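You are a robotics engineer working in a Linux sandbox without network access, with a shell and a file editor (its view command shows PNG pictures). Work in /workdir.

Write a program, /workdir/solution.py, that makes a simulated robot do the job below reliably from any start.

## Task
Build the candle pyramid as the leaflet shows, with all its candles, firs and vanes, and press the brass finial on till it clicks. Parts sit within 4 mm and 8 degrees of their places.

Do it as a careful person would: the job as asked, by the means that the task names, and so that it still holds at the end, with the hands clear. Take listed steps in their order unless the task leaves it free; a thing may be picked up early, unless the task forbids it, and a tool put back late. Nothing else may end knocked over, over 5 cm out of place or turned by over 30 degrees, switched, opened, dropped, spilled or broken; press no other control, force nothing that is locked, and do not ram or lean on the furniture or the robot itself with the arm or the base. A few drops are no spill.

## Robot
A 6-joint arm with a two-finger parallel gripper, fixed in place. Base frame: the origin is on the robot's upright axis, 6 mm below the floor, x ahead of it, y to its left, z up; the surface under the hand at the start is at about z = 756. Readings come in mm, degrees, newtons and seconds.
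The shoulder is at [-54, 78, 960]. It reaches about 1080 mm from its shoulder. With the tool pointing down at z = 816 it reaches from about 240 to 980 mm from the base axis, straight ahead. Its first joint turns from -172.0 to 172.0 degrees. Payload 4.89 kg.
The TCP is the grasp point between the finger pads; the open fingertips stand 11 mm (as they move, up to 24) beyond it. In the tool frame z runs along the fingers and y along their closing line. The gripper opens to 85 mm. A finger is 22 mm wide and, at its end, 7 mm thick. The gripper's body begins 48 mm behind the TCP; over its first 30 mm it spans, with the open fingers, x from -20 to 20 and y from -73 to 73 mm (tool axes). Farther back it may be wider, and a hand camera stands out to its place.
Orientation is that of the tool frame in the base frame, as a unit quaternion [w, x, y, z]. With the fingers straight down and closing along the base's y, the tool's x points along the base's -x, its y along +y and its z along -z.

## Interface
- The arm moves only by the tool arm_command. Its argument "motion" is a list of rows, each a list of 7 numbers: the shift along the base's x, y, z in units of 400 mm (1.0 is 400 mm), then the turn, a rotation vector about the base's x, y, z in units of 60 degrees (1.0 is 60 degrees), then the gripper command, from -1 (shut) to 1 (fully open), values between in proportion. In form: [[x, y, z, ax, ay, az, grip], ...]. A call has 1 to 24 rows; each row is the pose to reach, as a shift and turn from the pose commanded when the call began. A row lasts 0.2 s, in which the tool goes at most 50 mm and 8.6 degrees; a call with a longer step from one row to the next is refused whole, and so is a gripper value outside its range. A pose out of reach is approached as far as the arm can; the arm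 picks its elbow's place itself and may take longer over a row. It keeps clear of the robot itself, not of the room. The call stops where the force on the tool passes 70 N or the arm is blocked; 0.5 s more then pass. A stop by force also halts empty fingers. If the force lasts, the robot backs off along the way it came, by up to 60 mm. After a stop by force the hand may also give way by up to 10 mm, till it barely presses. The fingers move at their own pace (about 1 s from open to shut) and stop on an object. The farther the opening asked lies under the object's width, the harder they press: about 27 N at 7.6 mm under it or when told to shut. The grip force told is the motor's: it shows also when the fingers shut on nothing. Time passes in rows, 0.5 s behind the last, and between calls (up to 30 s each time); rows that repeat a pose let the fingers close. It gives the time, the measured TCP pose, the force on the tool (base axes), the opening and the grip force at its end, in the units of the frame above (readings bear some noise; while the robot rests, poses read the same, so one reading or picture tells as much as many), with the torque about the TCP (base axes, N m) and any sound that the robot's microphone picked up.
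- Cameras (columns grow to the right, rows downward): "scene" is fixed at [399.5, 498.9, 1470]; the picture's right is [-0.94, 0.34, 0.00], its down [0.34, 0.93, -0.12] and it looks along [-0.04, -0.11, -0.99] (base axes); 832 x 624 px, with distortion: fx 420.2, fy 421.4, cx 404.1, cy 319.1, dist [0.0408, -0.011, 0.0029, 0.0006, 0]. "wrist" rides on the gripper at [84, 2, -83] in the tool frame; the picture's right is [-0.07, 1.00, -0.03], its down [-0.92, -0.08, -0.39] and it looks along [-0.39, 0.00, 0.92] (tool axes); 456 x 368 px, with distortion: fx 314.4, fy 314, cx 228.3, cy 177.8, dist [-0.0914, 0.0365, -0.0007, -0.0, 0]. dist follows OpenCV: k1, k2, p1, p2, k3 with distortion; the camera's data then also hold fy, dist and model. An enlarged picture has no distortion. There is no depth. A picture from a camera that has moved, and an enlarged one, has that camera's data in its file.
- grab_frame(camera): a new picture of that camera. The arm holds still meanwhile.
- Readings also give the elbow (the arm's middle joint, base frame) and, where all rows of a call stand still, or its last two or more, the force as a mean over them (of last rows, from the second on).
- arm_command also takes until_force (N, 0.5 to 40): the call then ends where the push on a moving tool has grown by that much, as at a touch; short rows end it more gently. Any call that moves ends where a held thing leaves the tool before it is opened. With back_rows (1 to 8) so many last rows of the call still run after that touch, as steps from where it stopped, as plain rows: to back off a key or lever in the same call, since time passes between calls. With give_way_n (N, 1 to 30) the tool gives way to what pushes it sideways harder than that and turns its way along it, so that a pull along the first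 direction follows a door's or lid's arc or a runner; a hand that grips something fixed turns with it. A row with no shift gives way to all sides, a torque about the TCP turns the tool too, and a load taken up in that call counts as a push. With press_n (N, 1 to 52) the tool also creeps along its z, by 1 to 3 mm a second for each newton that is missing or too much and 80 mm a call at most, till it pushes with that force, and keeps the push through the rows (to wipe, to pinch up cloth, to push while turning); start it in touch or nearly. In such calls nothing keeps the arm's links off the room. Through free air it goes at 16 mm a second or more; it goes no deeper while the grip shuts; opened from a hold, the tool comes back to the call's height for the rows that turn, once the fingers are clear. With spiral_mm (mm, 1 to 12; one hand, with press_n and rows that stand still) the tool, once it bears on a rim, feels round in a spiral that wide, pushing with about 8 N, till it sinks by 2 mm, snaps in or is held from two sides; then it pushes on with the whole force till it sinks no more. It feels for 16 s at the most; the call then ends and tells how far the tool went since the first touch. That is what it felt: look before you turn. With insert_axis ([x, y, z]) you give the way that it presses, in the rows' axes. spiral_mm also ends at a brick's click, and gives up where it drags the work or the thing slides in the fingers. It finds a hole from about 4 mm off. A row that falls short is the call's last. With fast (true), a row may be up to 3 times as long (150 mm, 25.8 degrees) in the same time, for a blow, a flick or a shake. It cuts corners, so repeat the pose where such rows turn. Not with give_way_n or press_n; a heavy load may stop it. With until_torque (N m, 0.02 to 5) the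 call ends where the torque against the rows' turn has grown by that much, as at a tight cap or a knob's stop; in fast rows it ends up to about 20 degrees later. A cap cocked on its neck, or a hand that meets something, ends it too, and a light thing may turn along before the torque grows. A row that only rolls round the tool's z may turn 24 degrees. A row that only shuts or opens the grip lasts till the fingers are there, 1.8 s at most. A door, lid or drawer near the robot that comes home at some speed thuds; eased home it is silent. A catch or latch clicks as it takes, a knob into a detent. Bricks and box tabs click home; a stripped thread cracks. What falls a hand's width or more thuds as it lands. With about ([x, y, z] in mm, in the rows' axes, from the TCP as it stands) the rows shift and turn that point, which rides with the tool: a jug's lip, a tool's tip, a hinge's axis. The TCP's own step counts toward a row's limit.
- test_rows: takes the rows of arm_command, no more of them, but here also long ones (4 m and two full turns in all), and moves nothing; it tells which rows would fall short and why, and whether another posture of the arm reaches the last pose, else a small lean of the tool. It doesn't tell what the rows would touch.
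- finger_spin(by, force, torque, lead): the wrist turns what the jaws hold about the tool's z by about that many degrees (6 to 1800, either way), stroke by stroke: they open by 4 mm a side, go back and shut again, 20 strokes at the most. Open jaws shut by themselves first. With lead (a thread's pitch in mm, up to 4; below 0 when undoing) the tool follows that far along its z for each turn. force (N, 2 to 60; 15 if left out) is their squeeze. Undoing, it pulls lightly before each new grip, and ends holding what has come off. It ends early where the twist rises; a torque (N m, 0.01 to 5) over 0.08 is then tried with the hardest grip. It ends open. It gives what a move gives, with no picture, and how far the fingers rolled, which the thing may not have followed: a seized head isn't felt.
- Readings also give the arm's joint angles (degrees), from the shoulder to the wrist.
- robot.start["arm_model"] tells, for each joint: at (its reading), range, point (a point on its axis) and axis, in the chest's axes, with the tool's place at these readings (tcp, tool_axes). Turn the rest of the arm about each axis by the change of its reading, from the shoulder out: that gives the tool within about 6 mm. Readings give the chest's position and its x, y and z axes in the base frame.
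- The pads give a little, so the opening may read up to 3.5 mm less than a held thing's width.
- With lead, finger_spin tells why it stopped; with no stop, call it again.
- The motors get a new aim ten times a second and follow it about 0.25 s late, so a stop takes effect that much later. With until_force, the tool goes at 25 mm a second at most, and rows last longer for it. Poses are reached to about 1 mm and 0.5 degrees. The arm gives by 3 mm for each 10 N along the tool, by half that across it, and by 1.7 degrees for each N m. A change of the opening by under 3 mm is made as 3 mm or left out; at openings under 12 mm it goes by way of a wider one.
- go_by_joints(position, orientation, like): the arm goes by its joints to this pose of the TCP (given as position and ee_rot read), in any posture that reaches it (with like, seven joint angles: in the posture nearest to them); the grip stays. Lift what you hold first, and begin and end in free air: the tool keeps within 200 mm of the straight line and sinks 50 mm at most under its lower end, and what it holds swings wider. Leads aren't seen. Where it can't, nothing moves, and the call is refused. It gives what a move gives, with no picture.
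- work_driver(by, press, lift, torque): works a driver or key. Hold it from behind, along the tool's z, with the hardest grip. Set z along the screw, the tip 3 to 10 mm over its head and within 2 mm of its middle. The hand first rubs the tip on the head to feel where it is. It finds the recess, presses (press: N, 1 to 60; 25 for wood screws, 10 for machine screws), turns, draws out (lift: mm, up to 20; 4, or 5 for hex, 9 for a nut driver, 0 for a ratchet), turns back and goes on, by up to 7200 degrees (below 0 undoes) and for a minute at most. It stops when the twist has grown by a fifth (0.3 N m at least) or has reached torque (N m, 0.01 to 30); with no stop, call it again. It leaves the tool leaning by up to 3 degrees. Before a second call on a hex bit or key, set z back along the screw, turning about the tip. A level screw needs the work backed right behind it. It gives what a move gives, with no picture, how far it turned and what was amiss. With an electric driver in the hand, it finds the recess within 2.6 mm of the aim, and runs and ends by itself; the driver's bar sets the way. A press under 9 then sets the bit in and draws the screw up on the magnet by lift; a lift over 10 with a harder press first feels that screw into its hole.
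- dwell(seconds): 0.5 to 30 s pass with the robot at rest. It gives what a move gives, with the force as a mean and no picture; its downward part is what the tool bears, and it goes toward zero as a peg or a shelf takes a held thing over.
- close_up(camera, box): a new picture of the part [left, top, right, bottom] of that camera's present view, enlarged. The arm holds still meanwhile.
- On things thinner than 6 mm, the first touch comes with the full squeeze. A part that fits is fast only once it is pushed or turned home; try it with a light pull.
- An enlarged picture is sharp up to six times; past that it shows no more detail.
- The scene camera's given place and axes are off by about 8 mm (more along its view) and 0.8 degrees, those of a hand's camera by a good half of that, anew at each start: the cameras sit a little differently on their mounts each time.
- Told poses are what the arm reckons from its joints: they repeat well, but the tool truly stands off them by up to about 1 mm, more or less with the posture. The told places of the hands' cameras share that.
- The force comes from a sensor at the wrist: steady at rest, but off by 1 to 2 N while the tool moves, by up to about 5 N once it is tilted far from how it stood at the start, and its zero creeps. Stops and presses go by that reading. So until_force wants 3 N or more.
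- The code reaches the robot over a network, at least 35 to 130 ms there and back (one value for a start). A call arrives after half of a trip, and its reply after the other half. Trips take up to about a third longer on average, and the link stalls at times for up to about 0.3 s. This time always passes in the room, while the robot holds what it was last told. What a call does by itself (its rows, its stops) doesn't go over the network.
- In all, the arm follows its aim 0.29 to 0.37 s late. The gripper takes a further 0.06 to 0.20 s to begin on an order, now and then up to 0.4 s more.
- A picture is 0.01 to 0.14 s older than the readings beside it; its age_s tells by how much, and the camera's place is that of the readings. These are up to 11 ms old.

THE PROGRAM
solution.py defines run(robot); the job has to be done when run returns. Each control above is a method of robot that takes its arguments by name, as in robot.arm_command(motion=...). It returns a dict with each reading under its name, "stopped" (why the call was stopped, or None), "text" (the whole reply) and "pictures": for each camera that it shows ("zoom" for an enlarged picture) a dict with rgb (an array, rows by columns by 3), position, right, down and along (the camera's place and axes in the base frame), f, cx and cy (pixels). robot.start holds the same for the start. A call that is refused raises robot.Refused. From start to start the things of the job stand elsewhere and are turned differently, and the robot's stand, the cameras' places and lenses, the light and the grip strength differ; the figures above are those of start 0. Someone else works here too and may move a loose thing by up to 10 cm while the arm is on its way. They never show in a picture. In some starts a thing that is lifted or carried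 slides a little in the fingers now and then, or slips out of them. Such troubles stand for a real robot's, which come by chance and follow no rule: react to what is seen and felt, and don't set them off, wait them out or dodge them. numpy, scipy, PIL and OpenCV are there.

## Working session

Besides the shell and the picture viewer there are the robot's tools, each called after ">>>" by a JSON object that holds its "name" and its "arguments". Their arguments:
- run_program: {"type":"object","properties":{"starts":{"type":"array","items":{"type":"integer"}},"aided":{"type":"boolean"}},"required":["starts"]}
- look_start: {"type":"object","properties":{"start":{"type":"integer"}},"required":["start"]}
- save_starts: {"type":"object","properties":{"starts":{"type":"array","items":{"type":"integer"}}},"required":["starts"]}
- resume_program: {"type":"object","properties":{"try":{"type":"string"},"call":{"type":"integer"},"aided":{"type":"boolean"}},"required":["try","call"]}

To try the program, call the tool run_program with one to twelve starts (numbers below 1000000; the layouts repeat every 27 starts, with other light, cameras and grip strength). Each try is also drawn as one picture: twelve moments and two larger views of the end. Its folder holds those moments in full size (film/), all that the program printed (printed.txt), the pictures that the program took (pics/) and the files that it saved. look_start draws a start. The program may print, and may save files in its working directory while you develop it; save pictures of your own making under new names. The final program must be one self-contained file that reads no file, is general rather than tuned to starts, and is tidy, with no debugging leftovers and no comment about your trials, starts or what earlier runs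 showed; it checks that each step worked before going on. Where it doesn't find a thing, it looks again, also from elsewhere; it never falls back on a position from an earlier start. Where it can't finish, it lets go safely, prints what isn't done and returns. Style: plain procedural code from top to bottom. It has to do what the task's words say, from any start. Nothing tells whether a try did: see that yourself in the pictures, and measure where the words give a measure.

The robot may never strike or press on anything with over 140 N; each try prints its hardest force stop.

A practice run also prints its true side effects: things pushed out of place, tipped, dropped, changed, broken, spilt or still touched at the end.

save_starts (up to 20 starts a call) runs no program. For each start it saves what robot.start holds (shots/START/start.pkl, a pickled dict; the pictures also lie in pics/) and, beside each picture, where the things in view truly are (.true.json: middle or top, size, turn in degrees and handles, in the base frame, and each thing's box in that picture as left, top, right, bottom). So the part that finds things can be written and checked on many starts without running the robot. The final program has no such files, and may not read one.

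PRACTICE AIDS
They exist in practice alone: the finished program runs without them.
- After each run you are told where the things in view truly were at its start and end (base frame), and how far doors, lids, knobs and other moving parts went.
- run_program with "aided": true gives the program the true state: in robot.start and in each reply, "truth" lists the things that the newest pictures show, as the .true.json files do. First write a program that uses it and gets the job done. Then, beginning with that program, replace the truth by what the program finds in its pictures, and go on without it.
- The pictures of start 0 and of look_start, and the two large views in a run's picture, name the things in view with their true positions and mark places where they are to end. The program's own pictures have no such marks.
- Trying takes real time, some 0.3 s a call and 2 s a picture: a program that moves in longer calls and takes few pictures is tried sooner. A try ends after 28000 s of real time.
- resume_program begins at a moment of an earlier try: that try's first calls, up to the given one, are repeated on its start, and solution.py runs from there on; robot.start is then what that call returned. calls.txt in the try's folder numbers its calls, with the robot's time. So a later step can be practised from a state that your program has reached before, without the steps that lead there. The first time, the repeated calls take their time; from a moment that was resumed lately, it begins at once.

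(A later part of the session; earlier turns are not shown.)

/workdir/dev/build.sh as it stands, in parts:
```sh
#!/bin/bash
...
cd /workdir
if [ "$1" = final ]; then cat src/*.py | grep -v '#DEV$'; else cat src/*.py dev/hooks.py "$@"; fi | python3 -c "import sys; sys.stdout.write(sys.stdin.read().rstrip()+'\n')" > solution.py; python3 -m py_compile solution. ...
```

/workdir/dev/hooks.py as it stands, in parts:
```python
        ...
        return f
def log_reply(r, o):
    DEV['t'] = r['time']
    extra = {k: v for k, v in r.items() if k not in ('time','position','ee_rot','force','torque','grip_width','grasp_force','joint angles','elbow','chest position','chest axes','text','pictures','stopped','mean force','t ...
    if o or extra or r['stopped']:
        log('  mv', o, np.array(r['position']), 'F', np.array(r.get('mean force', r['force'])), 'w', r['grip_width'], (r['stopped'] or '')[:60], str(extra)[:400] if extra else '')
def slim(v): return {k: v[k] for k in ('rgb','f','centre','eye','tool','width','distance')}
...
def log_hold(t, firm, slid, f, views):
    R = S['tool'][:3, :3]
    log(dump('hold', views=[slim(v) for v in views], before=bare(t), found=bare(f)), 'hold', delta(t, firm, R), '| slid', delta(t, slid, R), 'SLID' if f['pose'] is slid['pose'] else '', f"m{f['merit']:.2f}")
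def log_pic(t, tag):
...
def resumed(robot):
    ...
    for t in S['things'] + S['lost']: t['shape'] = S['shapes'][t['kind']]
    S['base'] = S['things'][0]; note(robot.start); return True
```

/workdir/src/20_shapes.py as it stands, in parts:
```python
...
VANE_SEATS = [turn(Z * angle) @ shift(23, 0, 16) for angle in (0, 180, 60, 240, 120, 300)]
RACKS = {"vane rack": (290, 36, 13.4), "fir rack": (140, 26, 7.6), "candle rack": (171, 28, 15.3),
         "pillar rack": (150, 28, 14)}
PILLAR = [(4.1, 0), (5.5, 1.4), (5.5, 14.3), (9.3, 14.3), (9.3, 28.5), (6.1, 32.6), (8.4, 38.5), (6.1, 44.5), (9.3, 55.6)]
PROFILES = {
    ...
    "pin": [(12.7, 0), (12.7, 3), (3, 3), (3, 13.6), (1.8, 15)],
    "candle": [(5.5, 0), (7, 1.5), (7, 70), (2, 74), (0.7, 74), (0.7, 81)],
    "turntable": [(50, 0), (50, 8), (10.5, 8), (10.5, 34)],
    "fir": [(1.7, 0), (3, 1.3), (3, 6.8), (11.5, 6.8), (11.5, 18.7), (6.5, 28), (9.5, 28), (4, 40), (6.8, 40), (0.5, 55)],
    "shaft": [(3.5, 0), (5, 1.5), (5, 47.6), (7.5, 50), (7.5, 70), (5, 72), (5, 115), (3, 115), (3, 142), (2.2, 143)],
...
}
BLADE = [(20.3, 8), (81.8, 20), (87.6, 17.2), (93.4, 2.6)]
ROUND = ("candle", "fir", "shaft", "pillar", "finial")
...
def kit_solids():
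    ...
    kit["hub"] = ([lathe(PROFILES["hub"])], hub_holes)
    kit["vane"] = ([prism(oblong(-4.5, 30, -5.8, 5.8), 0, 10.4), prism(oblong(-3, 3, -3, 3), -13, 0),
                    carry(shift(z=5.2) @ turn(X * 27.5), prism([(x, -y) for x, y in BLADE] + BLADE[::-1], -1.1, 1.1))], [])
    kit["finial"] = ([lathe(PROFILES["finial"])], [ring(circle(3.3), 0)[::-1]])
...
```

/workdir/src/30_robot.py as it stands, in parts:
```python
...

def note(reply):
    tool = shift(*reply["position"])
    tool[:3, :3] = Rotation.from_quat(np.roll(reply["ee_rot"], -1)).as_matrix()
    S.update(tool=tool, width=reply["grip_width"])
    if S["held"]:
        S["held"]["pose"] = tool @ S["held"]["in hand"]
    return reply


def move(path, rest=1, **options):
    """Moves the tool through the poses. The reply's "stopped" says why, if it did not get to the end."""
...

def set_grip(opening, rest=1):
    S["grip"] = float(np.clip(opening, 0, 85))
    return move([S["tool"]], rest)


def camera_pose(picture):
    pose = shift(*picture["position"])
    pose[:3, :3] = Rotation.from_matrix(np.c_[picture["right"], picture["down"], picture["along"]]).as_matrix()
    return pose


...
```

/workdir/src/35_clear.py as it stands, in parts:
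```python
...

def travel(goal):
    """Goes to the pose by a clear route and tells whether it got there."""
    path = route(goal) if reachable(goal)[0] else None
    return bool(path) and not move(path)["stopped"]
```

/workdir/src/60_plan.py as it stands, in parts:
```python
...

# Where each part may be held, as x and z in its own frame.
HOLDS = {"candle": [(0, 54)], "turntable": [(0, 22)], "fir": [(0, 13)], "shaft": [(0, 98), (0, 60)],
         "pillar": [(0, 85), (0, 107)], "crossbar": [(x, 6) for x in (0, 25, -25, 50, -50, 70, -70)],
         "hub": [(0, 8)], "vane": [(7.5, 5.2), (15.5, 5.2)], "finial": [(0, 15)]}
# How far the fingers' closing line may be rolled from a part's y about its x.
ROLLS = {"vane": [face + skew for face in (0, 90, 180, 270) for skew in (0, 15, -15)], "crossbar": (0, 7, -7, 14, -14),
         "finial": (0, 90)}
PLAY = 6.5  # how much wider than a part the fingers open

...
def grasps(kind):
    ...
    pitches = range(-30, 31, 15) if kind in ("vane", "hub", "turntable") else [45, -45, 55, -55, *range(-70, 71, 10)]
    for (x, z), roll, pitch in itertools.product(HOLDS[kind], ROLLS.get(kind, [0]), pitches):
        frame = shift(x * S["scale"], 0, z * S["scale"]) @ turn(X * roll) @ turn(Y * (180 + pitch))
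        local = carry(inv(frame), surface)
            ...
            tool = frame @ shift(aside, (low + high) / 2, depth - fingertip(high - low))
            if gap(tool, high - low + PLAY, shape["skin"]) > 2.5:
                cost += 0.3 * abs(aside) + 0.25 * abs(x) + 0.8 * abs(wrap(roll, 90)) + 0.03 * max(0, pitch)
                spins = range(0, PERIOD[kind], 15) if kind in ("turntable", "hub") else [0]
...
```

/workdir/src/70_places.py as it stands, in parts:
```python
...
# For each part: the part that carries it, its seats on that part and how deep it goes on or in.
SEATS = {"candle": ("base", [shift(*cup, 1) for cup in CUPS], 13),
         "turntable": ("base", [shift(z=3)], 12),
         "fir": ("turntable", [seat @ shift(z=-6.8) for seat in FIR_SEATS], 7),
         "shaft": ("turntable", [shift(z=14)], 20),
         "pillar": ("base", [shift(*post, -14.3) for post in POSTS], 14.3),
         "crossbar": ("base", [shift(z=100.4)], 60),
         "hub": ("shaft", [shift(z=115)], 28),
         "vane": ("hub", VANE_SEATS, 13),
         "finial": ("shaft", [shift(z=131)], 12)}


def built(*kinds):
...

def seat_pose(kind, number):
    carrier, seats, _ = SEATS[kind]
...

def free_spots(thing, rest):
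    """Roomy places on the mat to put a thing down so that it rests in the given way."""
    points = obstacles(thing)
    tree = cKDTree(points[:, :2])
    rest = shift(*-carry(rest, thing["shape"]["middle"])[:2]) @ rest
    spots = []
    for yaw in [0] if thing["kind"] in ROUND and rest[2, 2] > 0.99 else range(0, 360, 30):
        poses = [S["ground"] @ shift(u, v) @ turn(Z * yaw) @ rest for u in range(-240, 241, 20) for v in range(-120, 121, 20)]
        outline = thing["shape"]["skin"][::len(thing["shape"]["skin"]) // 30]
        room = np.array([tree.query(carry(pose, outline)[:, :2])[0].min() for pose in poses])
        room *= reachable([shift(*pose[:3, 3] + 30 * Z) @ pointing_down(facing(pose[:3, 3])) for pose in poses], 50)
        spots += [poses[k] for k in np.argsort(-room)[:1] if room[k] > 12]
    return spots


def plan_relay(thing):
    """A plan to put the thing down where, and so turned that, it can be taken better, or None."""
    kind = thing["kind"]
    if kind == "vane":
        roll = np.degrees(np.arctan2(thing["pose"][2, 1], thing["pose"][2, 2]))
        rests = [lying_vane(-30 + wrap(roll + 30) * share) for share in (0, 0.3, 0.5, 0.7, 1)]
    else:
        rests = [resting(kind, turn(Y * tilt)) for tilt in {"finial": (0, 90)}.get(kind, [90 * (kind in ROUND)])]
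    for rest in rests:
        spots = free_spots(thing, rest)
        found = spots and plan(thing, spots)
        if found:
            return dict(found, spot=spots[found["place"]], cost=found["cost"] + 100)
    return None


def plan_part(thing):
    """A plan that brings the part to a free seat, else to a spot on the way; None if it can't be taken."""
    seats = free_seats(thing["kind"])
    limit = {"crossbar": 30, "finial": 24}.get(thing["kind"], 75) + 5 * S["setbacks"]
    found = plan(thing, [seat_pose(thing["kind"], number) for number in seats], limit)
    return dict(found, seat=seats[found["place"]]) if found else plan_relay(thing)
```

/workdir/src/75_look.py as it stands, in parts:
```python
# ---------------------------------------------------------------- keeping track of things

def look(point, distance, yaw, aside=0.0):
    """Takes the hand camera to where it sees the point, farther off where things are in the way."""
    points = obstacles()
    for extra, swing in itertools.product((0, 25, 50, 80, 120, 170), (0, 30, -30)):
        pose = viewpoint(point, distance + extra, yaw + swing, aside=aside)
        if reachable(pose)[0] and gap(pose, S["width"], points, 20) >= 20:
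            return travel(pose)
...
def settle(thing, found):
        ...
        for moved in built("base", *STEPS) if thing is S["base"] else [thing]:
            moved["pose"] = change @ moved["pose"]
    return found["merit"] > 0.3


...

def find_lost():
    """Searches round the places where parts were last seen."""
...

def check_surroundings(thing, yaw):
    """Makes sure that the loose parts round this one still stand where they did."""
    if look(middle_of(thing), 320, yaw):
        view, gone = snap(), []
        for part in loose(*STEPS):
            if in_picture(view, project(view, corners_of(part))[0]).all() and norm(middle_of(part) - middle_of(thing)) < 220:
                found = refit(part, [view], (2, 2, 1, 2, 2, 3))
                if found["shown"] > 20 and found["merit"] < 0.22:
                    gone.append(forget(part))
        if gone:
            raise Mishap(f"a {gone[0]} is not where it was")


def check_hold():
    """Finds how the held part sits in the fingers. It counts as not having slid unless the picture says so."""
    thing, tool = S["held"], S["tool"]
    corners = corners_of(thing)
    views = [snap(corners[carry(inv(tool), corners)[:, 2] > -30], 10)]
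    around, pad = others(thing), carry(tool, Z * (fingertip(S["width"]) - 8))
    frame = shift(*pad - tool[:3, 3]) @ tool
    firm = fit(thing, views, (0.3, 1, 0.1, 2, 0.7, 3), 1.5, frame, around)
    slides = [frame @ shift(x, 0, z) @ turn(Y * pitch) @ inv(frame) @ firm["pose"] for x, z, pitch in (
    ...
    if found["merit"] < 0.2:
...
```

View /workdir/dev/a.png

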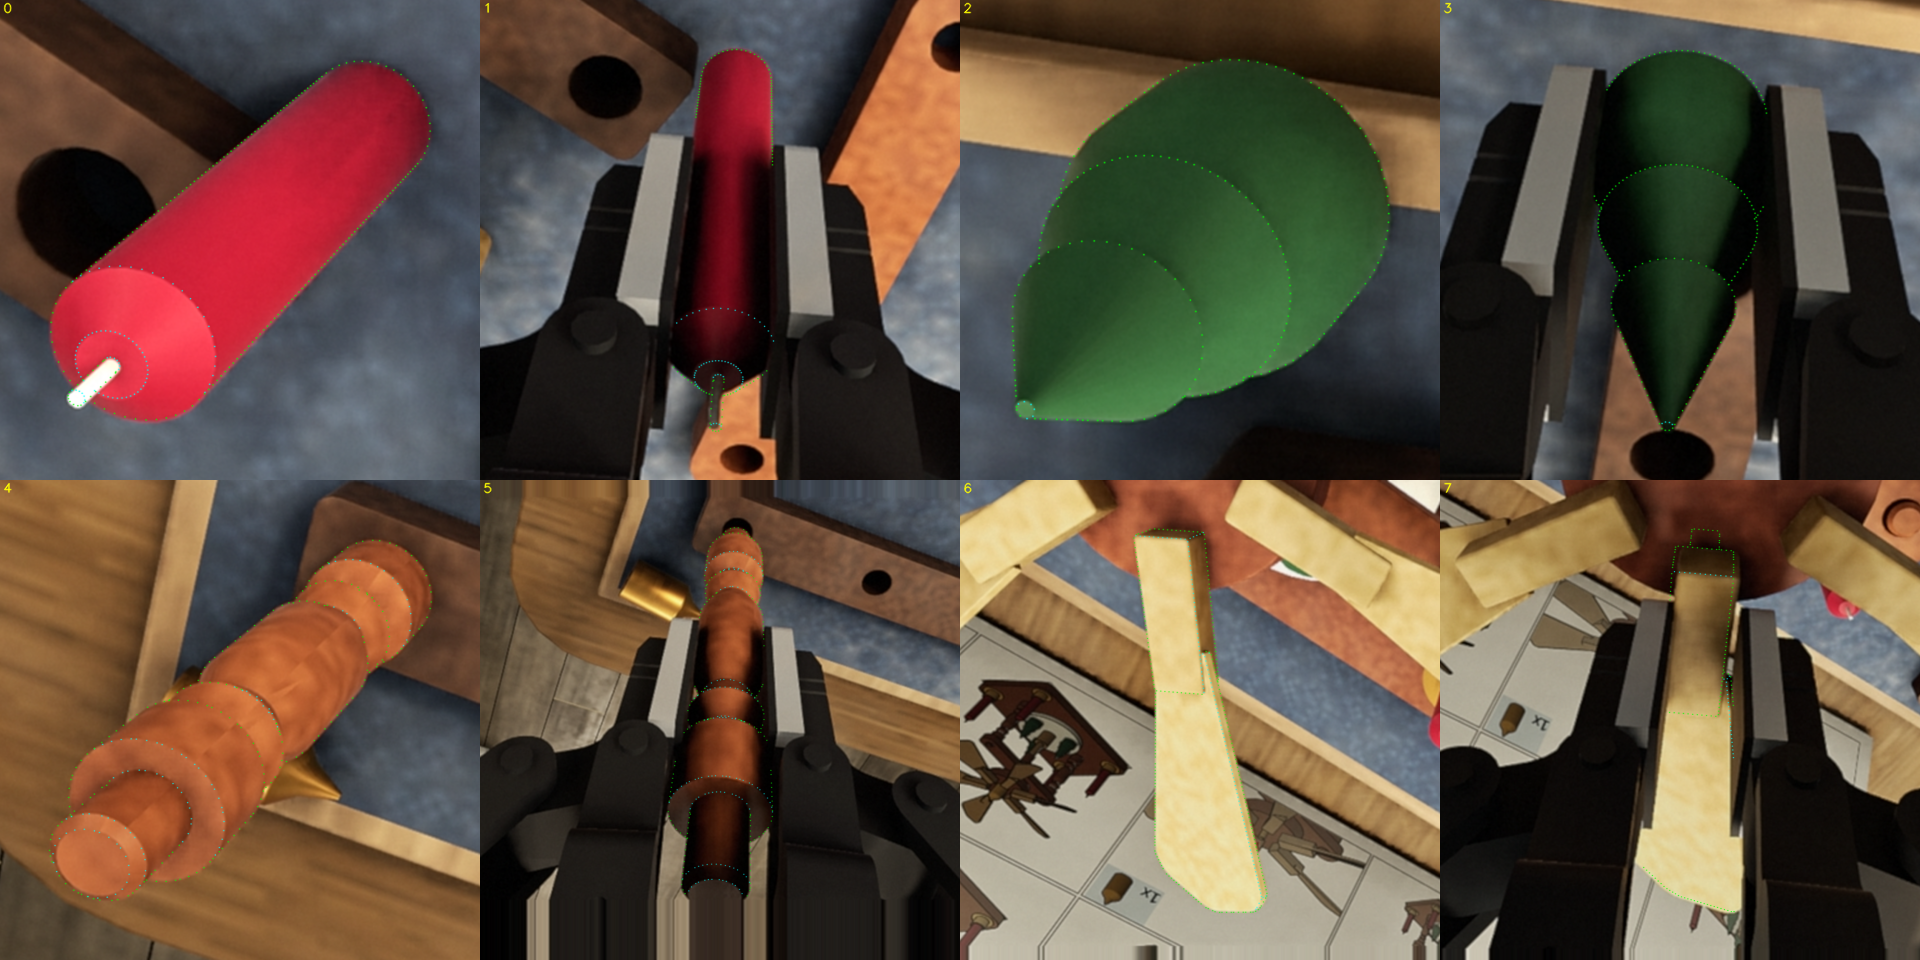

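```bash
cd /workdir && cat > dev/ed.py <<'EOF'
import re
def sub(f,a,b,n=1):
    p=f'/workdir/src/{f}.py' if '/' not in f else '/workdir/'+f; s=open(p).read(); assert s.count(a)>=1,(f,a); assert n==0 or s.count(a)==n,(f,a,s.count(a)); open(p,'w').write(s.replace(a,b))
def fn(f,name,text):
    """replace a whole top-level function"""
    p=f'/workdir/src/{f}.py'; s=open(p).read(); m=re.search(r'^def %s\(.*?(?=^\n\n\S|\n\n\Z|\Z)'%name,s,re.S|re.M); assert m,(f,name)
    e=m.end(); rest=s[e:].lstrip('\n'); t=text.strip('\n')
    open(p,'w').write(s[:m.start()]+(t+'\n\n\n' if t else '')+rest)
EOF
cat > /tmp/e.py <<'EOF'
exec(open('/workdir/dev/ed.py').read())
sub('20_shapes','PILLAR = [(4.1, 0), (5.5, 1.4), (5.5, 14.3), (9.3, 14.3), (9.3, 28.5), (6.1, 32.6), (8.4, 38.5), (6.1, 44.5), (9.3, 55.6)]','PILLAR = [(4.3, 0), (5.5, 1.5), (5.5, 15), (9.5, 15), (9.5, 29), (5.9, 33), (8.5, 39), (5.9, 44.5), (9, 53)]')
sub('20_shapes','129 - z','130 - z')
sub('20_shapes','(7, 70), (2, 74), (0.7, 74), (0.7, 81)]','(7, 69.6), (3, 74.1), (0.7, 74.1), (0.7, 81.1)]')
sub('20_shapes','(3, 6.8), (11.5, 6.8), (11.5, 18.7), (6.5, 28), (9.5, 28), (4, 40), (6.8, 40), (0.5, 55)]','(3, 7), (11.5, 7), (11.5, 19), (6.5, 28), (9.5, 28), (4, 40), (6.8, 40), (0.6, 55)]')
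sub('20_shapes','BLADE = [(20.3, 8), (81.8, 20), (87.6, 17.2), (93.4, 2.6)]','BLADE = [(20.9, 8), (82.6, 20), (88.1, 16.9), (93.8, 2.2)]')
sub('20_shapes','prism(oblong(-4.5, 30, -5.8, 5.8), 0, 10.4), prism(oblong(-3, 3, -3, 3), -13, 0)','prism(oblong(-4.2, 30.4, -5.9, 5.9), 0, 10), prism(oblong(-3, 3, -3, 3), -10.4, 0)')
sub('20_shapes','shift(z=5.2) @ turn(X * 27.5)','shift(z=5) @ turn(X * 27.5)')
sub('20_shapes','-1.1, 1.1))]','-1, 1))]')
sub('20_shapes','"vane rack": (290, 36, 13.4)','"vane rack": (290, 36, 15)')

fn('10_basics','line','''
def between(a, b, share):
    return shift(*(b[:3, 3] - a[:3, 3]) * share) @ turn_about(a[:3, 3], turn_between(a, b) * share) @ a


def line(a, b, step=45.0):
    """Poses from a (left out) straight to b, no farther apart than one row may go."""
    count = int(max(1, np.ceil(norm(b[:3, 3] - a[:3, 3]) / step), np.ceil(norm(turn_between(a, b)) / 8)))
    return [between(a, b, row / count) for row in range(1, count + 1)]
''')

fn('30_robot','note','''
def note(reply):
    """Keeps the readings of a reply."""
    tool = shift(*reply["position"])
    tool[:3, :3] = Rotation.from_quat(np.roll(reply["ee_rot"], -1)).as_matrix()
    S.update(tool=tool, width=reply["grip_width"], force=np.array(reply.get("mean force", reply["force"])))
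    if S["held"]:
        S["held"]["pose"] = tool @ S["held"]["in hand"]
    return reply
''')
fn('30_robot','move','''
def move(path, rest=1, touching=False, **options):
    """Moves the tool through the poses. The reply's "stopped" says why, if it did not get to the end.

    Rows count from the pose last commanded, the aim. In free air the aim is drawn toward the measured pose.
    """
    path = list(path) + [path[-1]] * rest
    for part in np.array_split(np.array(path), -(-len(path) // 24)):
        rows = [[*(pose[:3, 3] - S["aim"][:3, 3]) / 400, *turn_between(S["aim"], pose) / 60, S["grip"] / 42.5 - 1]
                for pose in part]
        try:
            reply = note(S["robot"].arm_command(motion=np.round(rows, 7).tolist(), **options))
        except S["robot"].Refused as refusal:
            raise Mishap(f"a move was refused ({refusal})") from refusal
        if "out of reach" in reply["text"]:
            reply["stopped"] = reply["stopped"] or "out of reach"
        log_reply(reply, options, part[-1], touching)  #DEV
        S["aim"] = between(part[-1], S["tool"], 1 if reply["stopped"] else 0 if touching else 0.3)
        if S["held"] and S["width"] < S["grip"] + 1.5:
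            raise Mishap(f"a {forget(S['held'])} slipped out of the fingers")
        if reply["stopped"]:
            break
    return reply
''')
fn('30_robot','set_grip','''
def set_grip(opening, rest=1):
    S["grip"] = float(np.clip(opening, 0, 85))
    move([S["aim"]], rest, touching=True)


def creep(goal, step, force):
    """Moves straight to the pose in short rows. Tells whether it touched something on the way."""
    return bool(move(line(S["aim"], goal, step), 1, until_force=force)["stopped"])
''')

fn('35_clear','route','''
def load():
    """Points on what is held, in the tool's frame."""
    return carry(S["held"]["in hand"], S["held"]["shape"]["skin"][::7]) if S["held"] else np.zeros((1, 3))


def is_clear(tool, tree, room=12.0):
    """Whether the hand, the arm and what is held keep that far from the tree's points."""
    return (gap(tool, S["width"], tree.data, room) >= room and arm_gap(tool, tree.data) >= room
            and tree.query(carry(tool, load()), distance_upper_bound=room)[0].min() >= room)


def route(goal):
    """A path up, over and down to the goal that keeps the hand, the arm and what is held off all known things."""
    if not S["things"]:
        return sweep(S["aim"], goal)
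    hull, tree = np.vstack([hand_corners(round(S["width"])), load()]), cKDTree(obstacles(S["held"]))
    floor = max([S["ground"][2, 3] + 20] + [corners_of(thing)[:, 2].max() for thing in loose(*STEPS) if not S["held"]])
    for height in floor + np.arange(10, 300, 15):
        up, down = (climb(end, max(0, height - carry(end, hull)[:, 2].min())) for end in (S["aim"], goal))
        over = sweep(up[-1], down[-1])
        if all(is_clear(pose, tree) for a, b in zip(up[-1:] + over, over) for pose in line(a, b, 20)):
            return up[1:] + up[1:][-1:] + over + down[1:][-1:] + down[-2::-1]
    return None
''')
fn('35_clear','travel','''
def travel(goal):
    """Goes to the pose by a clear route and tells whether it got there."""
    path = route(goal) if reachable(goal)[0] else None
    return bool(path) and not move(path)["stopped"]


def travel_to_first(goals, room):
    """Goes to the first of the poses that is in reach and has that much room round it. Tells whether it did."""
    tree = cKDTree(obstacles(S["held"]))
    for goal in goals:
        if reachable(goal)[0] and is_clear(goal, tree, room):
            return travel(goal)
    return False
''')

# ---- planning
sub('60_plan','''# Where each part may be held, as x and z in its own frame.
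HOLDS = {"candle": [(0, 54)], "turntable": [(0, 22)], "fir": [(0, 13)], "shaft": [(0, 98), (0, 60)],
         "pillar": [(0, 85), (0, 107)], "crossbar": [(x, 6) for x in (0, 25, -25, 50, -50, 70, -70)],
         "hub": [(0, 8)], "vane": [(7.5, 5.2), (15.5, 5.2)], "finial": [(0, 15)]}
# How far the fingers' closing line may be rolled from a part's y about its x.
ROLLS = {"vane": [face + skew for face in (0, 90, 180, 270) for skew in (0, 15, -15)], "crossbar": (0, 7, -7, 14, -14),
         "finial": (0, 90)}
''','''# Where each part may be held: x and z in its own frame, and how far the closing line is rolled from its y about its x.
HOLDS = {"candle": [(0, 54, 0)], "turntable": [(0, 22, 0)], "fir": [(0, 13, 0)], "shaft": [(0, 98, 0), (0, 60, 0)],
         "pillar": [(0, 85, 0), (0, 107, 0)], "crossbar": [(x, 6, 0) for x in (0, 25, -25, 50, -50, 70, -70)],
         "hub": [(0, 8, 0)], "vane": [(6.5, 5, 0), (6.5, 5, 180), (16, 5, 90), (16, 5, 270)],
         "finial": [(0, 15, 0), (0, 15, 90)]}
SKEWS = {"vane": (0, 15, -15), "crossbar": (0, 7, -7, 14, -14)}  # how far the pads may stand askew on flat sides
''')
sub('60_plan','''    for (x, z), roll, pitch in itertools.product(HOLDS[kind], ROLLS.get(kind, [0]), pitches):
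        frame = shift(x * S["scale"], 0, z * S["scale"]) @ turn(X * roll) @ turn(Y * (180 + pitch))''','''    for (x, z, roll), skew, pitch in itertools.product(HOLDS[kind], SKEWS.get(kind, [0]), pitches):
        frame = shift(x * S["scale"], 0, z * S["scale"]) @ turn(X * (roll + skew)) @ turn(Y * (180 + pitch))''')
sub('60_plan','shape["skin"]) > 2.5:','shape["skin"]) > (0.5 if roll % 180 else 2):')
sub('60_plan','0.8 * abs(wrap(roll, 90))','0.8 * abs(skew)')

sub('70_places','shift(*cup, 1) for cup in CUPS], 13)','shift(*cup) for cup in CUPS], 14)')
sub('70_places','shift(z=-6.8)','shift(z=-7)')
sub('70_places','[shift(z=14)], 20)','[shift(z=15.8)], 18)')
sub('70_places','shift(*post, -14.3) for post in POSTS], 14.3)','shift(*post, -15) for post in POSTS], 15)')
sub('70_places','shift(z=100.4)], 60)','shift(z=100)], 62)')
sub('70_places','VANE_SEATS, 13)','VANE_SEATS, 10)')
fn('70_places','seat_pose','''
def true_seat(kind, number):
    """A seat's pose, leaning as the part that carries it does."""
    carrier, seats, _ = SEATS[kind]
    return built(carrier)[0]["pose"] @ shift(*seats[number][:3, 3] * (S["scale"] - 1)) @ seats[number]


def seat_pose(kind, number):
    """The upright pose to which a part is brought."""
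    pose = level(true_seat(kind, number))
    if kind != "vane":
        pose[:3, :3] = S["base"]["pose"][:3, :3]
    if kind == "crossbar":
        left, right = sorted((top_of(pillar) for pillar in built("pillar")), key=lambda top: top @ pose[:3, 0])
        pose = shift(*true_seat("hub", 0)[:2, 3], pose[2, 3]) @ turn(Z * bearing(right - left))
    if kind in ("hub", "finial"):
        pose[:2, 3] = top_of(built("shaft")[0])[:2]
    return pose
''')
fn('70_places','free_spots','''
def free_spots(thing, rest):
    """Roomy places on the mat, clear of the pyramid's vanes, to put a thing down so that it rests in the given way."""
    tree = cKDTree(obstacles(thing)[:, :2])
    rest = shift(*-carry(rest, thing["shape"]["middle"])[:2]) @ rest
    outline = thing["shape"]["skin"][::len(thing["shape"]["skin"]) // 30]
    places = np.array([S["ground"] @ shift(u, v) for u in range(-300, 301, 15) for v in range(-135, 136, 15)])
    in_reach = reachable([shift(*place[:3, 3] + 30 * Z) @ pointing_down(facing(place[:3, 3])) for place in places], 50)
    upright, spots = thing["kind"] in ROUND and rest[2, 2] > 0.99, []
    for yaw in [0] if upright else range(0, 360, 30):
        poses = places @ turn(Z * yaw) @ rest
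        room = np.array([tree.query(carry(pose, outline)[:, :2])[0].min() for pose in poses]) * in_reach
        if thing["kind"] == "finial":
            room *= norm(places[:, :2, 3] - S["base"]["pose"][:2, 3]) > ROTOR_ROOM + 10
        for _ in range(6 if upright else 2):
            if room.max() > 12:
                spots.append(poses[room.argmax()])
                room *= norm(places[:, :2, 3] - places[room.argmax(), :2, 3]) > 50
    return spots
''')
sub('70_places','''         "finial": ("shaft", [shift(z=131)], 12)}
''','''         "finial": ("shaft", [shift(z=131)], 12)}
ROTOR_ROOM = 185  # from this far off the pyramid's axis the hand gets down past the vanes
''')
fn('70_places','plan_relay','''
def plan_relay(thing):
    """A plan to put the thing down where, and so turned that, it can be taken better, or None."""
    kind = thing["kind"]
    if kind == "vane":
        roll = np.degrees(np.arctan2(thing["pose"][2, 1], thing["pose"][2, 2]))
        rests = [shift(z=drop) @ lying_vane(-30 + wrap(roll + 30) * share) for share in (0, 0.3, 0.6) for drop in (0, 4)]
    else:
        rests = [resting(kind, turn(Y * tilt)) for tilt in {"finial": (0, 90)}.get(kind, [90 * (kind in ROUND)])]
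    for rest in rests:
        spots = free_spots(thing, rest)
        found = spots and plan(thing, spots)
        if found:
            return dict(found, spot=spots[found["place"]], cost=found["cost"] + 100)
    return None
''')
fn('70_places','plan_part','''
def plan_part(thing):
    """A plan that brings the part to a free seat, else to a spot on the way; None if it can't be taken."""
    kind, free = thing["kind"], free_seats(thing["kind"])
    if kind == "finial" and (free_seats("vane") or thing["pose"][2, 2] < 0.95):
        return plan_relay(thing)
    balancing = [number for number in free if kind == "vane" and number ^ 1 not in free]
    for seats in filter(None, (balancing, free)):
        limit = (30 if kind == "crossbar" else 75) + 5 * S["setbacks"]
        found = plan(thing, [seat_pose(kind, number) for number in seats], limit)
        if found:
            return dict(found, seat=seats[found["place"]])
    return plan_relay(thing)
''')

# ---- looking
fn('75_look','look','''
def look(point, distance, yaw, aside=0.0):
    """Takes the hand camera to where it sees the point, farther off where things are in the way."""
    return travel_to_first((viewpoint(point, distance + extra, yaw + swing, aside=aside)
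                            for extra in (0, 25, 50, 80, 120, 170) for swing in (0, 30, -30)), 20)
''')
fn('75_look','measure','''
def locate(thing, views):
    """Fits a thing closely, from several first guesses. Tells whether it is still about where it was."""
    around, middle = others(thing), middle_of(thing)
    flips = [turn_about(thing["shape"]["middle"], X * flip) for flip in ((0, 180) if thing["kind"] == "finial" else [0])]
    near = [shift(*offset) for offset in (0 * X, 3 * X, -3 * X, 3 * Y, -3 * Y, 3 * Z, -3 * Z)]
    far = [shift(*S["dice"].normal(0, 5, 3)) @ turn_about(middle, S["dice"].normal(0, 8, 3)) for _ in range(25)]
    for changes in (near, near + far):
        fits = [fit(dict(thing, pose=change @ thing["pose"] @ flip), views, (5, 5, 4, 8, 8, 8), around=around)
                for change in changes for flip in flips]
        found = judge(max(fits, key=lambda one: one["support"]), views, around)
        if found["merit"] > 0.55:
            break
    log_fit(thing, found, views)  #DEV
    return settle(thing, found)


def measure(thing, yaw):
    return locate(thing, close_views([thing], yaw))
''')
fn('75_look','find_lost','''
def look_round(point):
    """Wide pictures of the ground round a point from four sides, and the corners of that patch."""
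    spot = carry(inv(S["ground"]), point) * [1, 1, 0]
    point, side = carry(S["ground"], spot), np.sign(posture(S["tool"])[0][0, 5] + 1e-6)
    set_grip(85)
    views = [snap() for offset in (-100 * side, 100 * side) for aside in (-0.25, 0.25)
             if look(point, 330, facing(point, offset), aside)]
    return views, np.maximum(spot[:2] - 190, TABLE[0]), np.minimum(spot[:2] + 190, TABLE[1])


def find_lost():
    """Searches round the places where things were last seen."""
    for thing in S["lost"]:
        if not thing["sought"] and missing(thing["kind"]):
            views, low, high = look_round(middle_of(thing))
            search([thing["kind"]], views, low, high)
            log_search(thing["kind"], views)  #DEV
        thing["sought"] = True
''')
fn('75_look','check_surroundings','''
def check_surroundings(thing, yaw):
    """Makes sure that the loose parts round this one stand where they are thought to, and finds those that don't."""
    if look(middle_of(thing), 320, yaw):
        view = snap()
        for part in loose(*STEPS):
            distance = norm(middle_of(part) - middle_of(thing))
            if part is not thing and distance < 220 and in_picture(view, project(view, corners_of(part))[0]).all():
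                found = refit(part, [view], (2, 2, 1, 2, 2, 3))
                gone = found["shown"] > 20 and found["merit"] < 0.22
                vague = part["merit"] < 0.5 and distance < thing["shape"]["radius"] + 50
                if (gone or vague) and not measure(part, yaw):
                    forget(part)
    find_lost()
''')
sub('75_look','''            moved["pose"] = change @ moved["pose"]
''','''            moved["pose"] = change @ moved["pose"]
        thing["merit"] = 1.0
''')
fn('75_look','check_hold','''
def check_hold():
    """Finds how the held part sits in the fingers. The less a slide follows its weight, the clearer it has to show."""
    thing, tool = S["held"], S["tool"]
    corners = corners_of(thing)
    views = [snap(corners[carry(inv(tool), corners)[:, 2] > -30], 10)]
    around, frame = others(thing), shift(*carry(tool, Z * (fingertip(S["width"]) - 8)))
    frame[:3, :3] = np.c_[np.cross(tool[:3, 1], -way_out(tool)), tool[:3, 1], -way_out(tool)]
    firm = fit(thing, views, (0.3, 1, 0.1, 2, 0.7, 3), 1.5, frame, around)
    best, best_score = firm, firm["support"] - 0.04 * max(0, abs((inv(frame) @ firm["pose"] @ inv(thing["pose"]) @ frame)[0, 3]) - 0.5)
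    slid = None  #DEV
    for x, z, pitch in SLIDES:
        start = frame @ shift(x, 0, z) @ turn(Y * pitch) @ inv(frame) @ thing["pose"]
        found = fit(dict(thing, pose=start), views, (0.15 + 0.1 * abs(x), 1, 5, 3, 1 + abs(pitch), 3), 4, frame, around)
        slide = inv(frame) @ found["pose"] @ inv(thing["pose"]) @ frame
        score = found["support"] - 0.05 - 0.02 * abs(slide[0, 3]) - 0.02 * max(0, -slide[2, 3]) - 0.25 * abs(slide[0, 2])
        slid = found if slid is None or found["support"] > slid["support"] else slid  #DEV
        if score > best_score:
            best, best_score = found, score
    best = judge(best, views, around)
    log_hold(thing, firm, slid, best, views)  #DEV
    if best["merit"] < 0.2:
        raise Mishap(f"the {thing['kind']} can't be made out in the fingers")
    thing.update({"pose": best["pose"], "in hand": inv(tool) @ best["pose"]})
''')
sub('75_look','''keeping track of things
''','''keeping track of things

# First guesses for a slide in the fingers: sideways, downward and turned about the closing line.
SLIDES = [(0, 0, 0), (0, 3, 0), (0, 7, 0), (0, 12, 0), (0, -3, 0), (3, 1, 0), (-3, 1, 0),
          (0, 2, 5), (0, 2, -5), (0, 2, 13), (0, 2, -13), (0, 2, 25), (0, 2, -25)]

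''')
EOF
python3 /tmp/e.py && cat > src/80_steps.py <<'EOF'
# ---------------------------------------------------------------- taking and placing parts

def go(goal):
    if not travel(goal):
        raise Mishap("the arm did not get to where it should")


def clear_of(thing, tool):
    """The pose on the way out from a grasp at which the fingertips are above the thing."""
    rise = corners_of(thing)[:, 2].max() + 15 - carry(tool, hand_corners(round(S["width"])))[:, 2].min()
    return shift(*way_out(tool) * max(rise, 30)) @ tool


def pick(thing, chosen):
    """Takes the thing with the planned grasp and lifts it clear; one that is cocked in a hole is set straight first."""
    set_grip(chosen["width"] + PLAY, 0)
    go(drawn_in(clear_of(thing, thing["pose"] @ chosen["grasp"]), 3))
    if not settle(thing, refit(thing, [snap(corners_of(thing), 8)], (2, 2, 0.1, 0.2, 0.2, 1), 2)):
        raise Mishap(f"a {forget(thing)} is not where it was")
    grasp = thing["pose"] @ chosen["grasp"]
    if creep(shift(*way_out(grasp) * 16) @ grasp, 5, 6) or creep(grasp, 2, 5):
        raise Mishap(f"the fingers met something on the way to a {thing['kind']}")
    set_grip(chosen["width"] - 9, 2)
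    if not -3.6 < S["width"] - chosen["width"] < 3:
        raise Mishap(f"the fingers did not close on the {thing['kind']} as they should")
    thing["in hand"] = inv(S["tool"]) @ thing["pose"]
    S["held"] = thing
    if "seat" in thing and thing["pose"][2, 2] > 0.95:
        seat = true_seat(thing["kind"], thing.pop("seat"))
        if norm(seat[:3, 3] - thing["pose"][:3, 3]) < 12:
            upright = turn_about(thing["pose"][:3, 3], np.degrees(np.cross(thing["pose"][:3, 2], Z)))
            move(line(S["aim"], upright @ S["aim"], 2), touching=True)
    move(line(S["aim"], drawn_in(shift(z=22) @ S["aim"], 2), 5))


def release():
    """Opens the fingers and backs off from the part."""
    thing, S["held"] = S["held"], None
    set_grip(S["width"] + PLAY + 0.5, 2)
    away = drawn_in(clear_of(thing, S["aim"]), 2)
    free = drawn_in(shift(*way_out(S["aim"]) * 18) @ S["aim"], 2)
    move(line(S["aim"], free, 6) + line(free, away, 15))


def best_turn(thing, place):
    """Of the turns that leave the held part alike, the one in which the hand best brings it to the place."""
    turns = alike(thing["kind"])
    grasp, points = {"tool": inv(thing["in hand"]), "width": S["width"]}, near_obstacles(thing, place @ turns)
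    for rise in (0, 2, 5):
        _, index = best_pose(shift(z=rise) @ place @ turns, grasp, points)
        if index is not None:
            return turns[index]
    raise Mishap(f"the {thing['kind']} sits too badly in the fingers to be placed")


def holding_at(pose, height=0.0):
    """The tool pose that has the held part this high over a pose."""
    return shift(z=height) @ pose @ inv(S["held"]["in hand"])


def offset_from(pose):
    """How far the held part is from a pose."""
    return S["tool"][:3, 3] - holding_at(pose)[:3, 3]


def put_down(thing, spot):
    check_hold()
    spot = spot @ best_turn(thing, spot)
    go(holding_at(spot, 20))
    check_hold()
    if not creep(holding_at(spot, 3), 4, 4):
        creep(holding_at(spot, -1), 0.5, 3)
    release()


def sight_seat(kind, hover):
    """Fits what carries a kind of part to pictures taken to the left and the right of the hand's way down."""
    hosts = built(*{"crossbar": ("shaft", "pillar"), "finial": ("hub", "shaft")}.get(kind, SEATS[kind][:1]))
    size, views = S["held"]["shape"]["radius"], [[] for _ in hosts]
    below = [*(hover @ S["held"]["in hand"])[:2, 3], S["base"]["pose"][2, 3]]
    across = unit(hover[:3, 1] * [1, 1, 0]) * (35 + 0.4 * size)
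    for side in sorted((across, -across), key=lambda way: way @ (hover - S["tool"])[:3, 3]):
        if travel_to_first((drawn_in(shift(*side + Z * rise) @ hover, 5) for rise in range(int(0.4 * size), 150, 15)), 14):
            for host, pictures in zip(hosts, views):
                pictures.append(snap([below], 50) if host is S["base"] else snap(corners_of(host), 6))
    seen = []
    for host, pictures in zip(hosts, views):
        slack = {"base": (2, 2, 0.7, 0, 0, 0.5), "turntable": (1, 1, 0.7, 0.3, 0.3, 15), "hub": (2, 2, 0.7, 4, 4, 15)}
        seen.append(settle(host, refit(host, pictures, slack.get(host["kind"], (1, 1, 0.5, 1, 1, 0)))))
    if not any(seen):
        raise Mishap(f"the {kind}'s seat is not where it was")


def feel_down(seat, step, unloaded, firm):
    """Lowers the held part step by step, giving way sideways, till it bears with that force or is past its seat."""
    eased = 0
    for _ in range(60):
        push = S["force"] - unloaded
        bears, rubs = push[2] > firm, norm(push[:2]) > 1.3
        eased = eased + 1 if bears else 0
        if bears and not rubs or eased > 3 or offset_from(seat)[2] < -3:
            break
        move([shift(*np.clip(0.15 * push[:2], -1, 1) * rubs, 0 if bears else -step) @ S["aim"]], 0, touching=True)
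    return offset_from(seat)


def work_in(seat, depth):
    """Lowers the held part into its seat. Where it lands on a rim, it is tried at the likeliest place beside."""
    grid = np.stack(np.meshgrid(*[np.arange(-4, 4.1, 0.2)] * 2, [0]), -1).reshape(-1, 3)
    offsets, even = carry(turn(Z * heading(S["tool"])), grid), 1 / (1 + norm(grid / [1.2, 0.8, 1]) ** 2)
    odds, gate, step = even, depth, np.clip(depth / 8, 1.2, 2.5)
    if creep(holding_at(seat, depth + 4), 5, 5):
        move([shift(z=4) @ S["aim"]])
        gate = offset_from(seat)[2] - 4
    unloaded = S["force"]
    for _ in range(16):
        aim = shift(*offsets[odds.argmax()]) @ seat
        move([holding_at(aim, gate + 3.5), holding_at(aim, gate + 1.5)])
        offset = feel_down(seat, step, unloaded, 3)
        if 2.5 < offset[2] < min(depth, 14) - 4:
            offset = feel_down(seat, step, unloaded, 7)
        log("insert", S["held"]["kind"], grid[odds.argmax(), :2], "got", carry(turn(-Z * heading(S["tool"])), offset))  #DEV
        if offset[2] < max(3, 0.4 * min(depth, 14)):
            return unloaded
        log_pic(S["held"], "stuck")  #DEV
        odds = (even if offset[2] < gate - 4 else odds) * (1 - 0.97 * np.exp(-(norm((offsets - offset)[:, :2]) / 0.7) ** 4))
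        gate = offset[2]
        move([shift(z=S["tool"][2, 3] - S["aim"][2, 3] + 3.5) @ S["aim"]], touching=True)
    raise Mishap(f"the {S['held']['kind']} did not go in")


def press_till_click(unloaded):
    """Pushes down harder step by step. Tells whether it clicked."""
    start, clicked = S["tool"], False
    while not clicked and (S["force"] - unloaded)[2] < 54 and start[2, 3] - S["tool"][2, 3] < 10:
        reply = move([shift(z=-2) @ S["aim"]], touching=True)
        log(reply["text"])  #DEV
        clicked = "click" in reply["text"]
        if reply["stopped"]:
            break
    move(line(S["aim"], shift(z=S["tool"][2, 3] - S["aim"][2, 3]) @ S["aim"], 4), touching=True)
    return clicked


def insert(thing, number):
    """Brings the held part over its seat and lowers it till it is home."""
    kind, depth = thing["kind"], SEATS[thing["kind"]][2] * S["scale"]
    check_hold()
    spin = best_turn(thing, seat_pose(kind, number))
    sight_seat(kind, holding_at(seat_pose(kind, number) @ spin, depth + (45 if kind in ("hub", "turntable") else 15)))
    seat = seat_pose(kind, number) @ spin
    go(holding_at(seat, depth + 18))
    check_hold()
    unloaded = work_in(seat, depth)
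    if kind == "finial":
        S["clicked"] = press_till_click(unloaded)
    else:
        move([shift(z=max(0, S["tool"][2, 3] - S["aim"][2, 3] - 0.3)) @ S["aim"]], 0, touching=True)
    thing.update(built=True, seat=number)
    release()


def check_seated(thing):
    """Looks whether the part sits in its place; if not, it counts as loose again."""
    kind, hubs = thing["kind"], built("hub") if thing["kind"] == "vane" else []
    views = close_views([thing, *hubs], heading(S["tool"]))
    seen = [locate(one, views) for one in (*hubs, thing)][-1]
    seat, anchor = true_seat(kind, thing["seat"]), 0 * Z if kind == "vane" else thing["shape"]["middle"]
    off = carry(thing["pose"], anchor) - carry(seat, anchor)
    tilt = abs(wrap(angle_between(thing["pose"][:3, 2], seat[:3, 2]), 180))
    log("seated", kind, (off @ seat[:3, :3]).round(2), "tilt %.1f" % tilt, "yaw %.1f" % bearing((inv(S["base"]["pose"]) @ thing["pose"])[:3, 0]))  #DEV
    if not seen or norm(off) > 3.5 or tilt > 7:
        thing["built"] = False
        raise Mishap(f"the {kind if seen else forget(thing)} is not in its place")


def add_part(kind):
    """Brings one part of this kind into the pyramid, or at least to where it can be taken better."""
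    find_lost()
    if not loose(kind):
        set_grip(85)
        search(STEPS, overview(S["ground"]), *TABLE)
    for thing in sorted(loose(kind), key=lambda part: (part.get("tries", 0), abs(part["pose"][2, 2]))):
        chosen = plan_part(thing)
        if chosen:
            break
    if not loose(kind):
        raise Mishap(f"no {kind} can be found")
    thing["tries"] = thing.get("tries", 0) + 1
    yaw = heading(thing["pose"] @ chosen["grasp"]) if chosen else facing(middle_of(thing), S["dice"].uniform(-100, 100))
    check_surroundings(thing, yaw)
    if not measure(thing, yaw):
        raise Mishap(f"a {forget(thing)} is not where it was")
    chosen = plan_part(thing)
    if not chosen:
        raise Mishap(f"the {kind} can't be taken where it is")
    log_plan(thing, chosen)  #DEV
    pick(thing, chosen)
    if "seat" in chosen:
        insert(thing, chosen["seat"])
        check_seated(thing)
    else:
        put_down(thing, chosen["spot"])
        if not measure(thing, facing(middle_of(thing))):
            raise Mishap(f"the {forget(thing)} did not stay where it was put")


def set_aside(thing):
    """Puts the held part down on a free spot, as it hangs in the fingers."""
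    rest = resting(thing["kind"], shift(*-thing["pose"][:3, 3]) @ thing["pose"])
    spots = [spot for free in free_spots(thing, rest) for spot in free @ alike(thing["kind"]) if spot[2, 2] * rest[2, 2] >= 0]
    grasp = {"tool": inv(thing["in hand"]), "width": S["width"]}
    for rise in (0, 5, 15, 40):
        _, index = best_pose(shift(z=rise) @ np.reshape(spots, (-1, 4, 4)), grasp, obstacles(thing))
        if index is not None and travel(holding_at(spots[index], rise + 30)):
            break
    creep(shift(z=S["ground"][2, 3] - S["aim"][2, 3]) @ S["aim"], 2, 4)
    release()


def recover():
    """Gets the hand empty and up in free air."""
    for _ in range(3):
        try:
            if S["held"]:
                move(climb(S["aim"], 70))
                set_aside(S["held"])
            else:
                set_grip(max(S["grip"], S["width"] + PLAY * (S["width"] > S["grip"] + 1)))
            move(climb(S["aim"], 50, way_out(S["aim"])))
            return
        except Mishap as trouble:
            print(f"While letting go, {trouble}.")


def finial_ready():
    """Whether the finial stands upright where the hand can take it once the vanes are on."""
    return any(finial["pose"][2, 2] > 0.98 and norm((finial["pose"] - S["base"]["pose"])[:2, 3]) > ROTOR_ROOM
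               for finial in loose("finial"))


def work_on(kind, done, attempts):
    """Handles parts of one kind till the work with them is done. Tells whether it is."""
    S["setbacks"] = 0
    for _ in range(attempts):
        if done():
            break
        try:
            log_state(kind)  #DEV
            add_part(kind)
            S["setbacks"] = 0
        except Mishap as trouble:
            print(f"Setback: {trouble}.")
            S["setbacks"] += 1
            recover()
    return done()


def build():
    """Does the leaflet's steps in their order, as far as they can be done."""
    for kind, count in STEPS.items():
        if kind in ("crossbar", "hub", "vane") and free_seats(kind):
            work_on("finial", finial_ready, 3)
        if not work_on(kind, lambda: not free_seats(kind), 2 * count + 4):
            break


def run(robot):
    start = robot.start
    S.update(robot=robot, lenses=start.get("pictures"), grip=85.0, held=None, things=[], lost=[], setbacks=0,
             clicked=False, dice=np.random.default_rng(0))
    if resumed(robot): return finish()  #DEV
    note(start)
    read_arm(start)
    S["aim"] = S["tool"]
    S["mount"] = S["told mount"] = inv(S["tool"]) @ camera_pose(start["pictures"]["wrist"])
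    if not survey():
        print("Not done: the pyramid's base was not found, so nothing is built.")
        return
    finish()


def finish():
    build()
    recover()
    undone = [kind for kind in STEPS if free_seats(kind)] or ["the finial's click"] * (not S["clicked"])
    print(f"Not done: {', '.join(undone)}." if undone else "The pyramid is built.")
EOF
python3 - <<'EOF'
exec(open('/workdir/dev/ed.py').read())
sub('dev/hooks.py','def log_reply(r, o):','def log_reply(r, o, aim, touching):')
sub('dev/hooks.py','''    if o or extra or r['stopped']:
        log('  mv', o, np.array(r['position']), 'F', np.array(r.get('mean force', r['force'])), 'w',''','''    if o or extra or r['stopped'] or touching and S['held']:
        log('  mv', o or '', np.array(r['position']), 'e', (S['tool'] - aim)[:3, 3].round(1), 'F', S['force'], 'T', r['torque'], 'w',''')
sub('dev/hooks.py',"'SLID' if f['pose'] is slid['pose'] else ''","'' if f['pose'] is firm['pose'] else 'SLID '+delta(t, f, R)")
sub('dev/hooks.py',"note(robot.start); return True","note(robot.start); S.setdefault('aim', S['tool']); return True")
EOF
dev/build.sh && cat > dev/t_hold.py <<'EOF'
exec(open('/workdir/dev/v.py').read())
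def delta(a, b, R=np.eye(3)): return f"d{(middle_of(b)-middle_of(a))@R} r{(turn_between(a['pose'], b['pose'])@R).round(1)} s{b['support']:.2f}"
def log_hold(t,firm,slid,f,views):
    R=S['tool'][:3,:3]; print(run[-3:],k,t['kind'],delta(t,firm,R),'|',delta(t,slid,R),'' if f['pose'] is firm['pose'] else 'SLID '+delta(t,f,R))
for a in sys.argv[1:]:
    run,*ks=a.split(':')
    for k in ks or range(1,len(glob.glob(f'/workdir/runs/{run}*/d/*.pkl'))+1):
        d=getd(run,k)
        if d['tag']=='hold':
            v=d['views'][0]; S.update(held=d['me'],tool=v['tool'],width=v['width']); snap=lambda *a:v
            try: check_hold()
            except Mishap as e: print(e)
EOF
export OMP_NUM_THREADS=1; python3 dev/t_hold.py 012_start122:3:5:19:28:39:46:53:56 012_start113:12:14:45:47:62:64:70:72:77:79:116:118:126:128 | cut -c1-200; grep "=====" runs/012_start113/log.txt
```

```text
1693 solution.py
122 3 candle d[-0.35  0.08 -0.04] r[ 0.2  0.2 -0. ] s0.73 | d[-0.01  0.06 -0.49] r[ 0.2 -0.  -0.2] s0.74 
122 5 candle d[-0.44  0.09 -0.04] r[-0.2  0.2 -0. ] s0.69 | d[-0.2   0.09 -0.41] r[-0.2  0.  -0.3] s0.73 
122 19 candle d[-0.53 -0.25 -0.05] r[-0.  -0.   0.3] s0.69 | d[-0.21 -0.27 -0.52] r[-0.  -0.3 -0.2] s0.70 
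122 28 candle d[-0.11  0.17 -0.01] r[ 0.   0.3 -0.1] s0.72 | d[-0.    0.16 -0.18] r[ 0.   0.1 -0.1] s0.73 
122 39 candle d[-0.4  -0.13 -0.04] r[-0.   0.6 -0.1] s0.51 | d[ 0.2  -0.25 -0.8 ] r[-0.1  0.3 -0.2] s0.68 SLID d[ 0.2  -0.25 -0.8 ] r[-0.1  0.3 -0.2] s0.68
122 46 candle d[-0.3  -0.28 -0.02] r[0.3 0.3 1.2] s0.57 | d[ 0.01  0.17 -0.98] r[ 1.2  0.5 -0.1] s0.64 SLID d[ 0.01  0.17 -0.98] r[ 1.2  0.5 -0.1] s0.64
122 53 candle d[-0.33 -0.17 -0.03] r[-0.   0.3 -0.3] s0.58 | d[-2.66 -0.11  2.45] r[ 0.   1.7 -0.2] s0.62 
122 56 candle d[ 0.24  0.11 -0.01] r[-0.4 -0.4 -0.7] s0.58 | d[-0.41  0.17 -0.33] r[-0.6 -3.4 -0.2] s0.65 SLID d[-0.41  0.17 -0.33] r[-0.6 -3.4 -0.2] s0.65
113 12 candle d[-0.26 -0.35 -0.05] r[0.1 0.8 0.2] s0.73 | d[ 0.08 -0.37 -0.52] r[0.1 0.6 0. ] s0.76 
113 14 candle d[0.37 0.05 0.03] r[-0.2  0.7  0. ] s0.48 | d[-0.19  0.07  2.34] r[-0.2 -0.1 -0.1] s0.76 SLID d[-0.19  0.07  2.34] r[-0.2 -0.1 -0.1] s0.76
113 45 fir d[ 0.12 -0.41  0.01] r[ 0.3 -0.1 -0. ] s0.82 | d[-0.01 -0.41  0.18] r[0.3 0.1 0. ] s0.82 
113 47 fir d[-0.13 -0.04 -0.01] r[ 0.   0.2 -0. ] s0.65 | d[-0.04 -0.04 -0.13] r[ 0.   0.1 -0.1] s0.65 
113 62 fir d[-0.16 -0.77 -0.01] r[ 0.4 -0.   0.1] s0.65 | d[-0.18 -0.77  0.  ] r[ 0.4 -0.  -0. ] s0.65 
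113 64 fir d[-0.61  0.18 -0.04] r[ 0.1  0.1 -0.5] s0.60 | d[-0.88  0.19  0.19] r[ 0.1  0.2 -0.1] s0.61 
113 70 shaft d[-0.15 -0.71 -0.01] r[0.2 0.1 0.1] s0.79 | d[ 0.24 -0.72 -0.94] r[0.2 0.2 0. ] s0.81 
113 72 shaft d[-0.05 -0.27  0.  ] r[ 0.1 -0.1 -0.4] s0.71 | d[-0.51 -0.26  0.91] r[ 0.1 -0.1 -0.3] s0.74 
113 77 pillar d[0.07 0.07 0.02] r[ 0.3 -0.2  0.2] s0.57 | d[-0.19  0.08  0.42] r[ 0.3 -0.   0.1] s0.59 
113 79 pillar d[-0.47 -0.06 -0.04] r[-0.1 -0.1 -0. ] s0.54 | d[-0.11 -0.05 -0.66] r[-0.1 -0.4 -0.2] s0.52 
113 116 vane d[-0.23 -0.13 -0.12] r[-0.6 -0.2  0.3] s0.49 | d[ 0.64 -0.3  -1.48] r[-0.4  0.7  0.4] s0.50 
113 118 vane d[ 0.09  0.27 -0.02] r[ 0.8  0.  -0.3] s0.43 | d[ 2.71  0.34 -2.21] r[ 0.3 -0.2 -0.5] s0.55 
113 126 vane d[ 0.08 -1.33 -0.59] r[ 0.1 -1.2  1.3] s0.67 | d[ 0.72 -1.38 -1.31] r[ 0.4 -0.9  1.3] s0.69 
113 128 vane d[ 0.28  0.13 -0.13] r[ 0.4 -0.3  0.2] s0.54 | d[-0.07  0.06  0.37] r[ 0.6 -0.6  0.3] s0.54 
[54|74|c43] ===== candle
[124|143|c71] ===== candle
[175|214|c106] ===== candle
[215|271|c134] ===== candle
[258|332|c162] ===== turntable
[301|389|c190] ===== fir
[351|442|c218] ===== fir
[394|492|c246] ===== fir
[440|544|c274] ===== shaft
[485|613|c302] ===== pillar
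[534|680|c338] ===== pillar
[574|739|c366] ===== crossbar
[645|861|c413] ===== hub
[687|914|c442] ===== vane
[739|991|c480] ===== vane
[790|1063|c511] ===== vane
[839|1132|c541] ===== vane
[888|1214|c570] ===== vane
[935|1291|c599] ===== vane
[986|1366|c629] ===== vane
[1040|1518|c674] ===== vane
[1063|1536|c688] ===== vane
[1115|1590|c709] ===== vane
[1163|1645|c723] ===== vane
[1208|1691|c744] ===== vane
[1257|1741|c765] ===== vane
```

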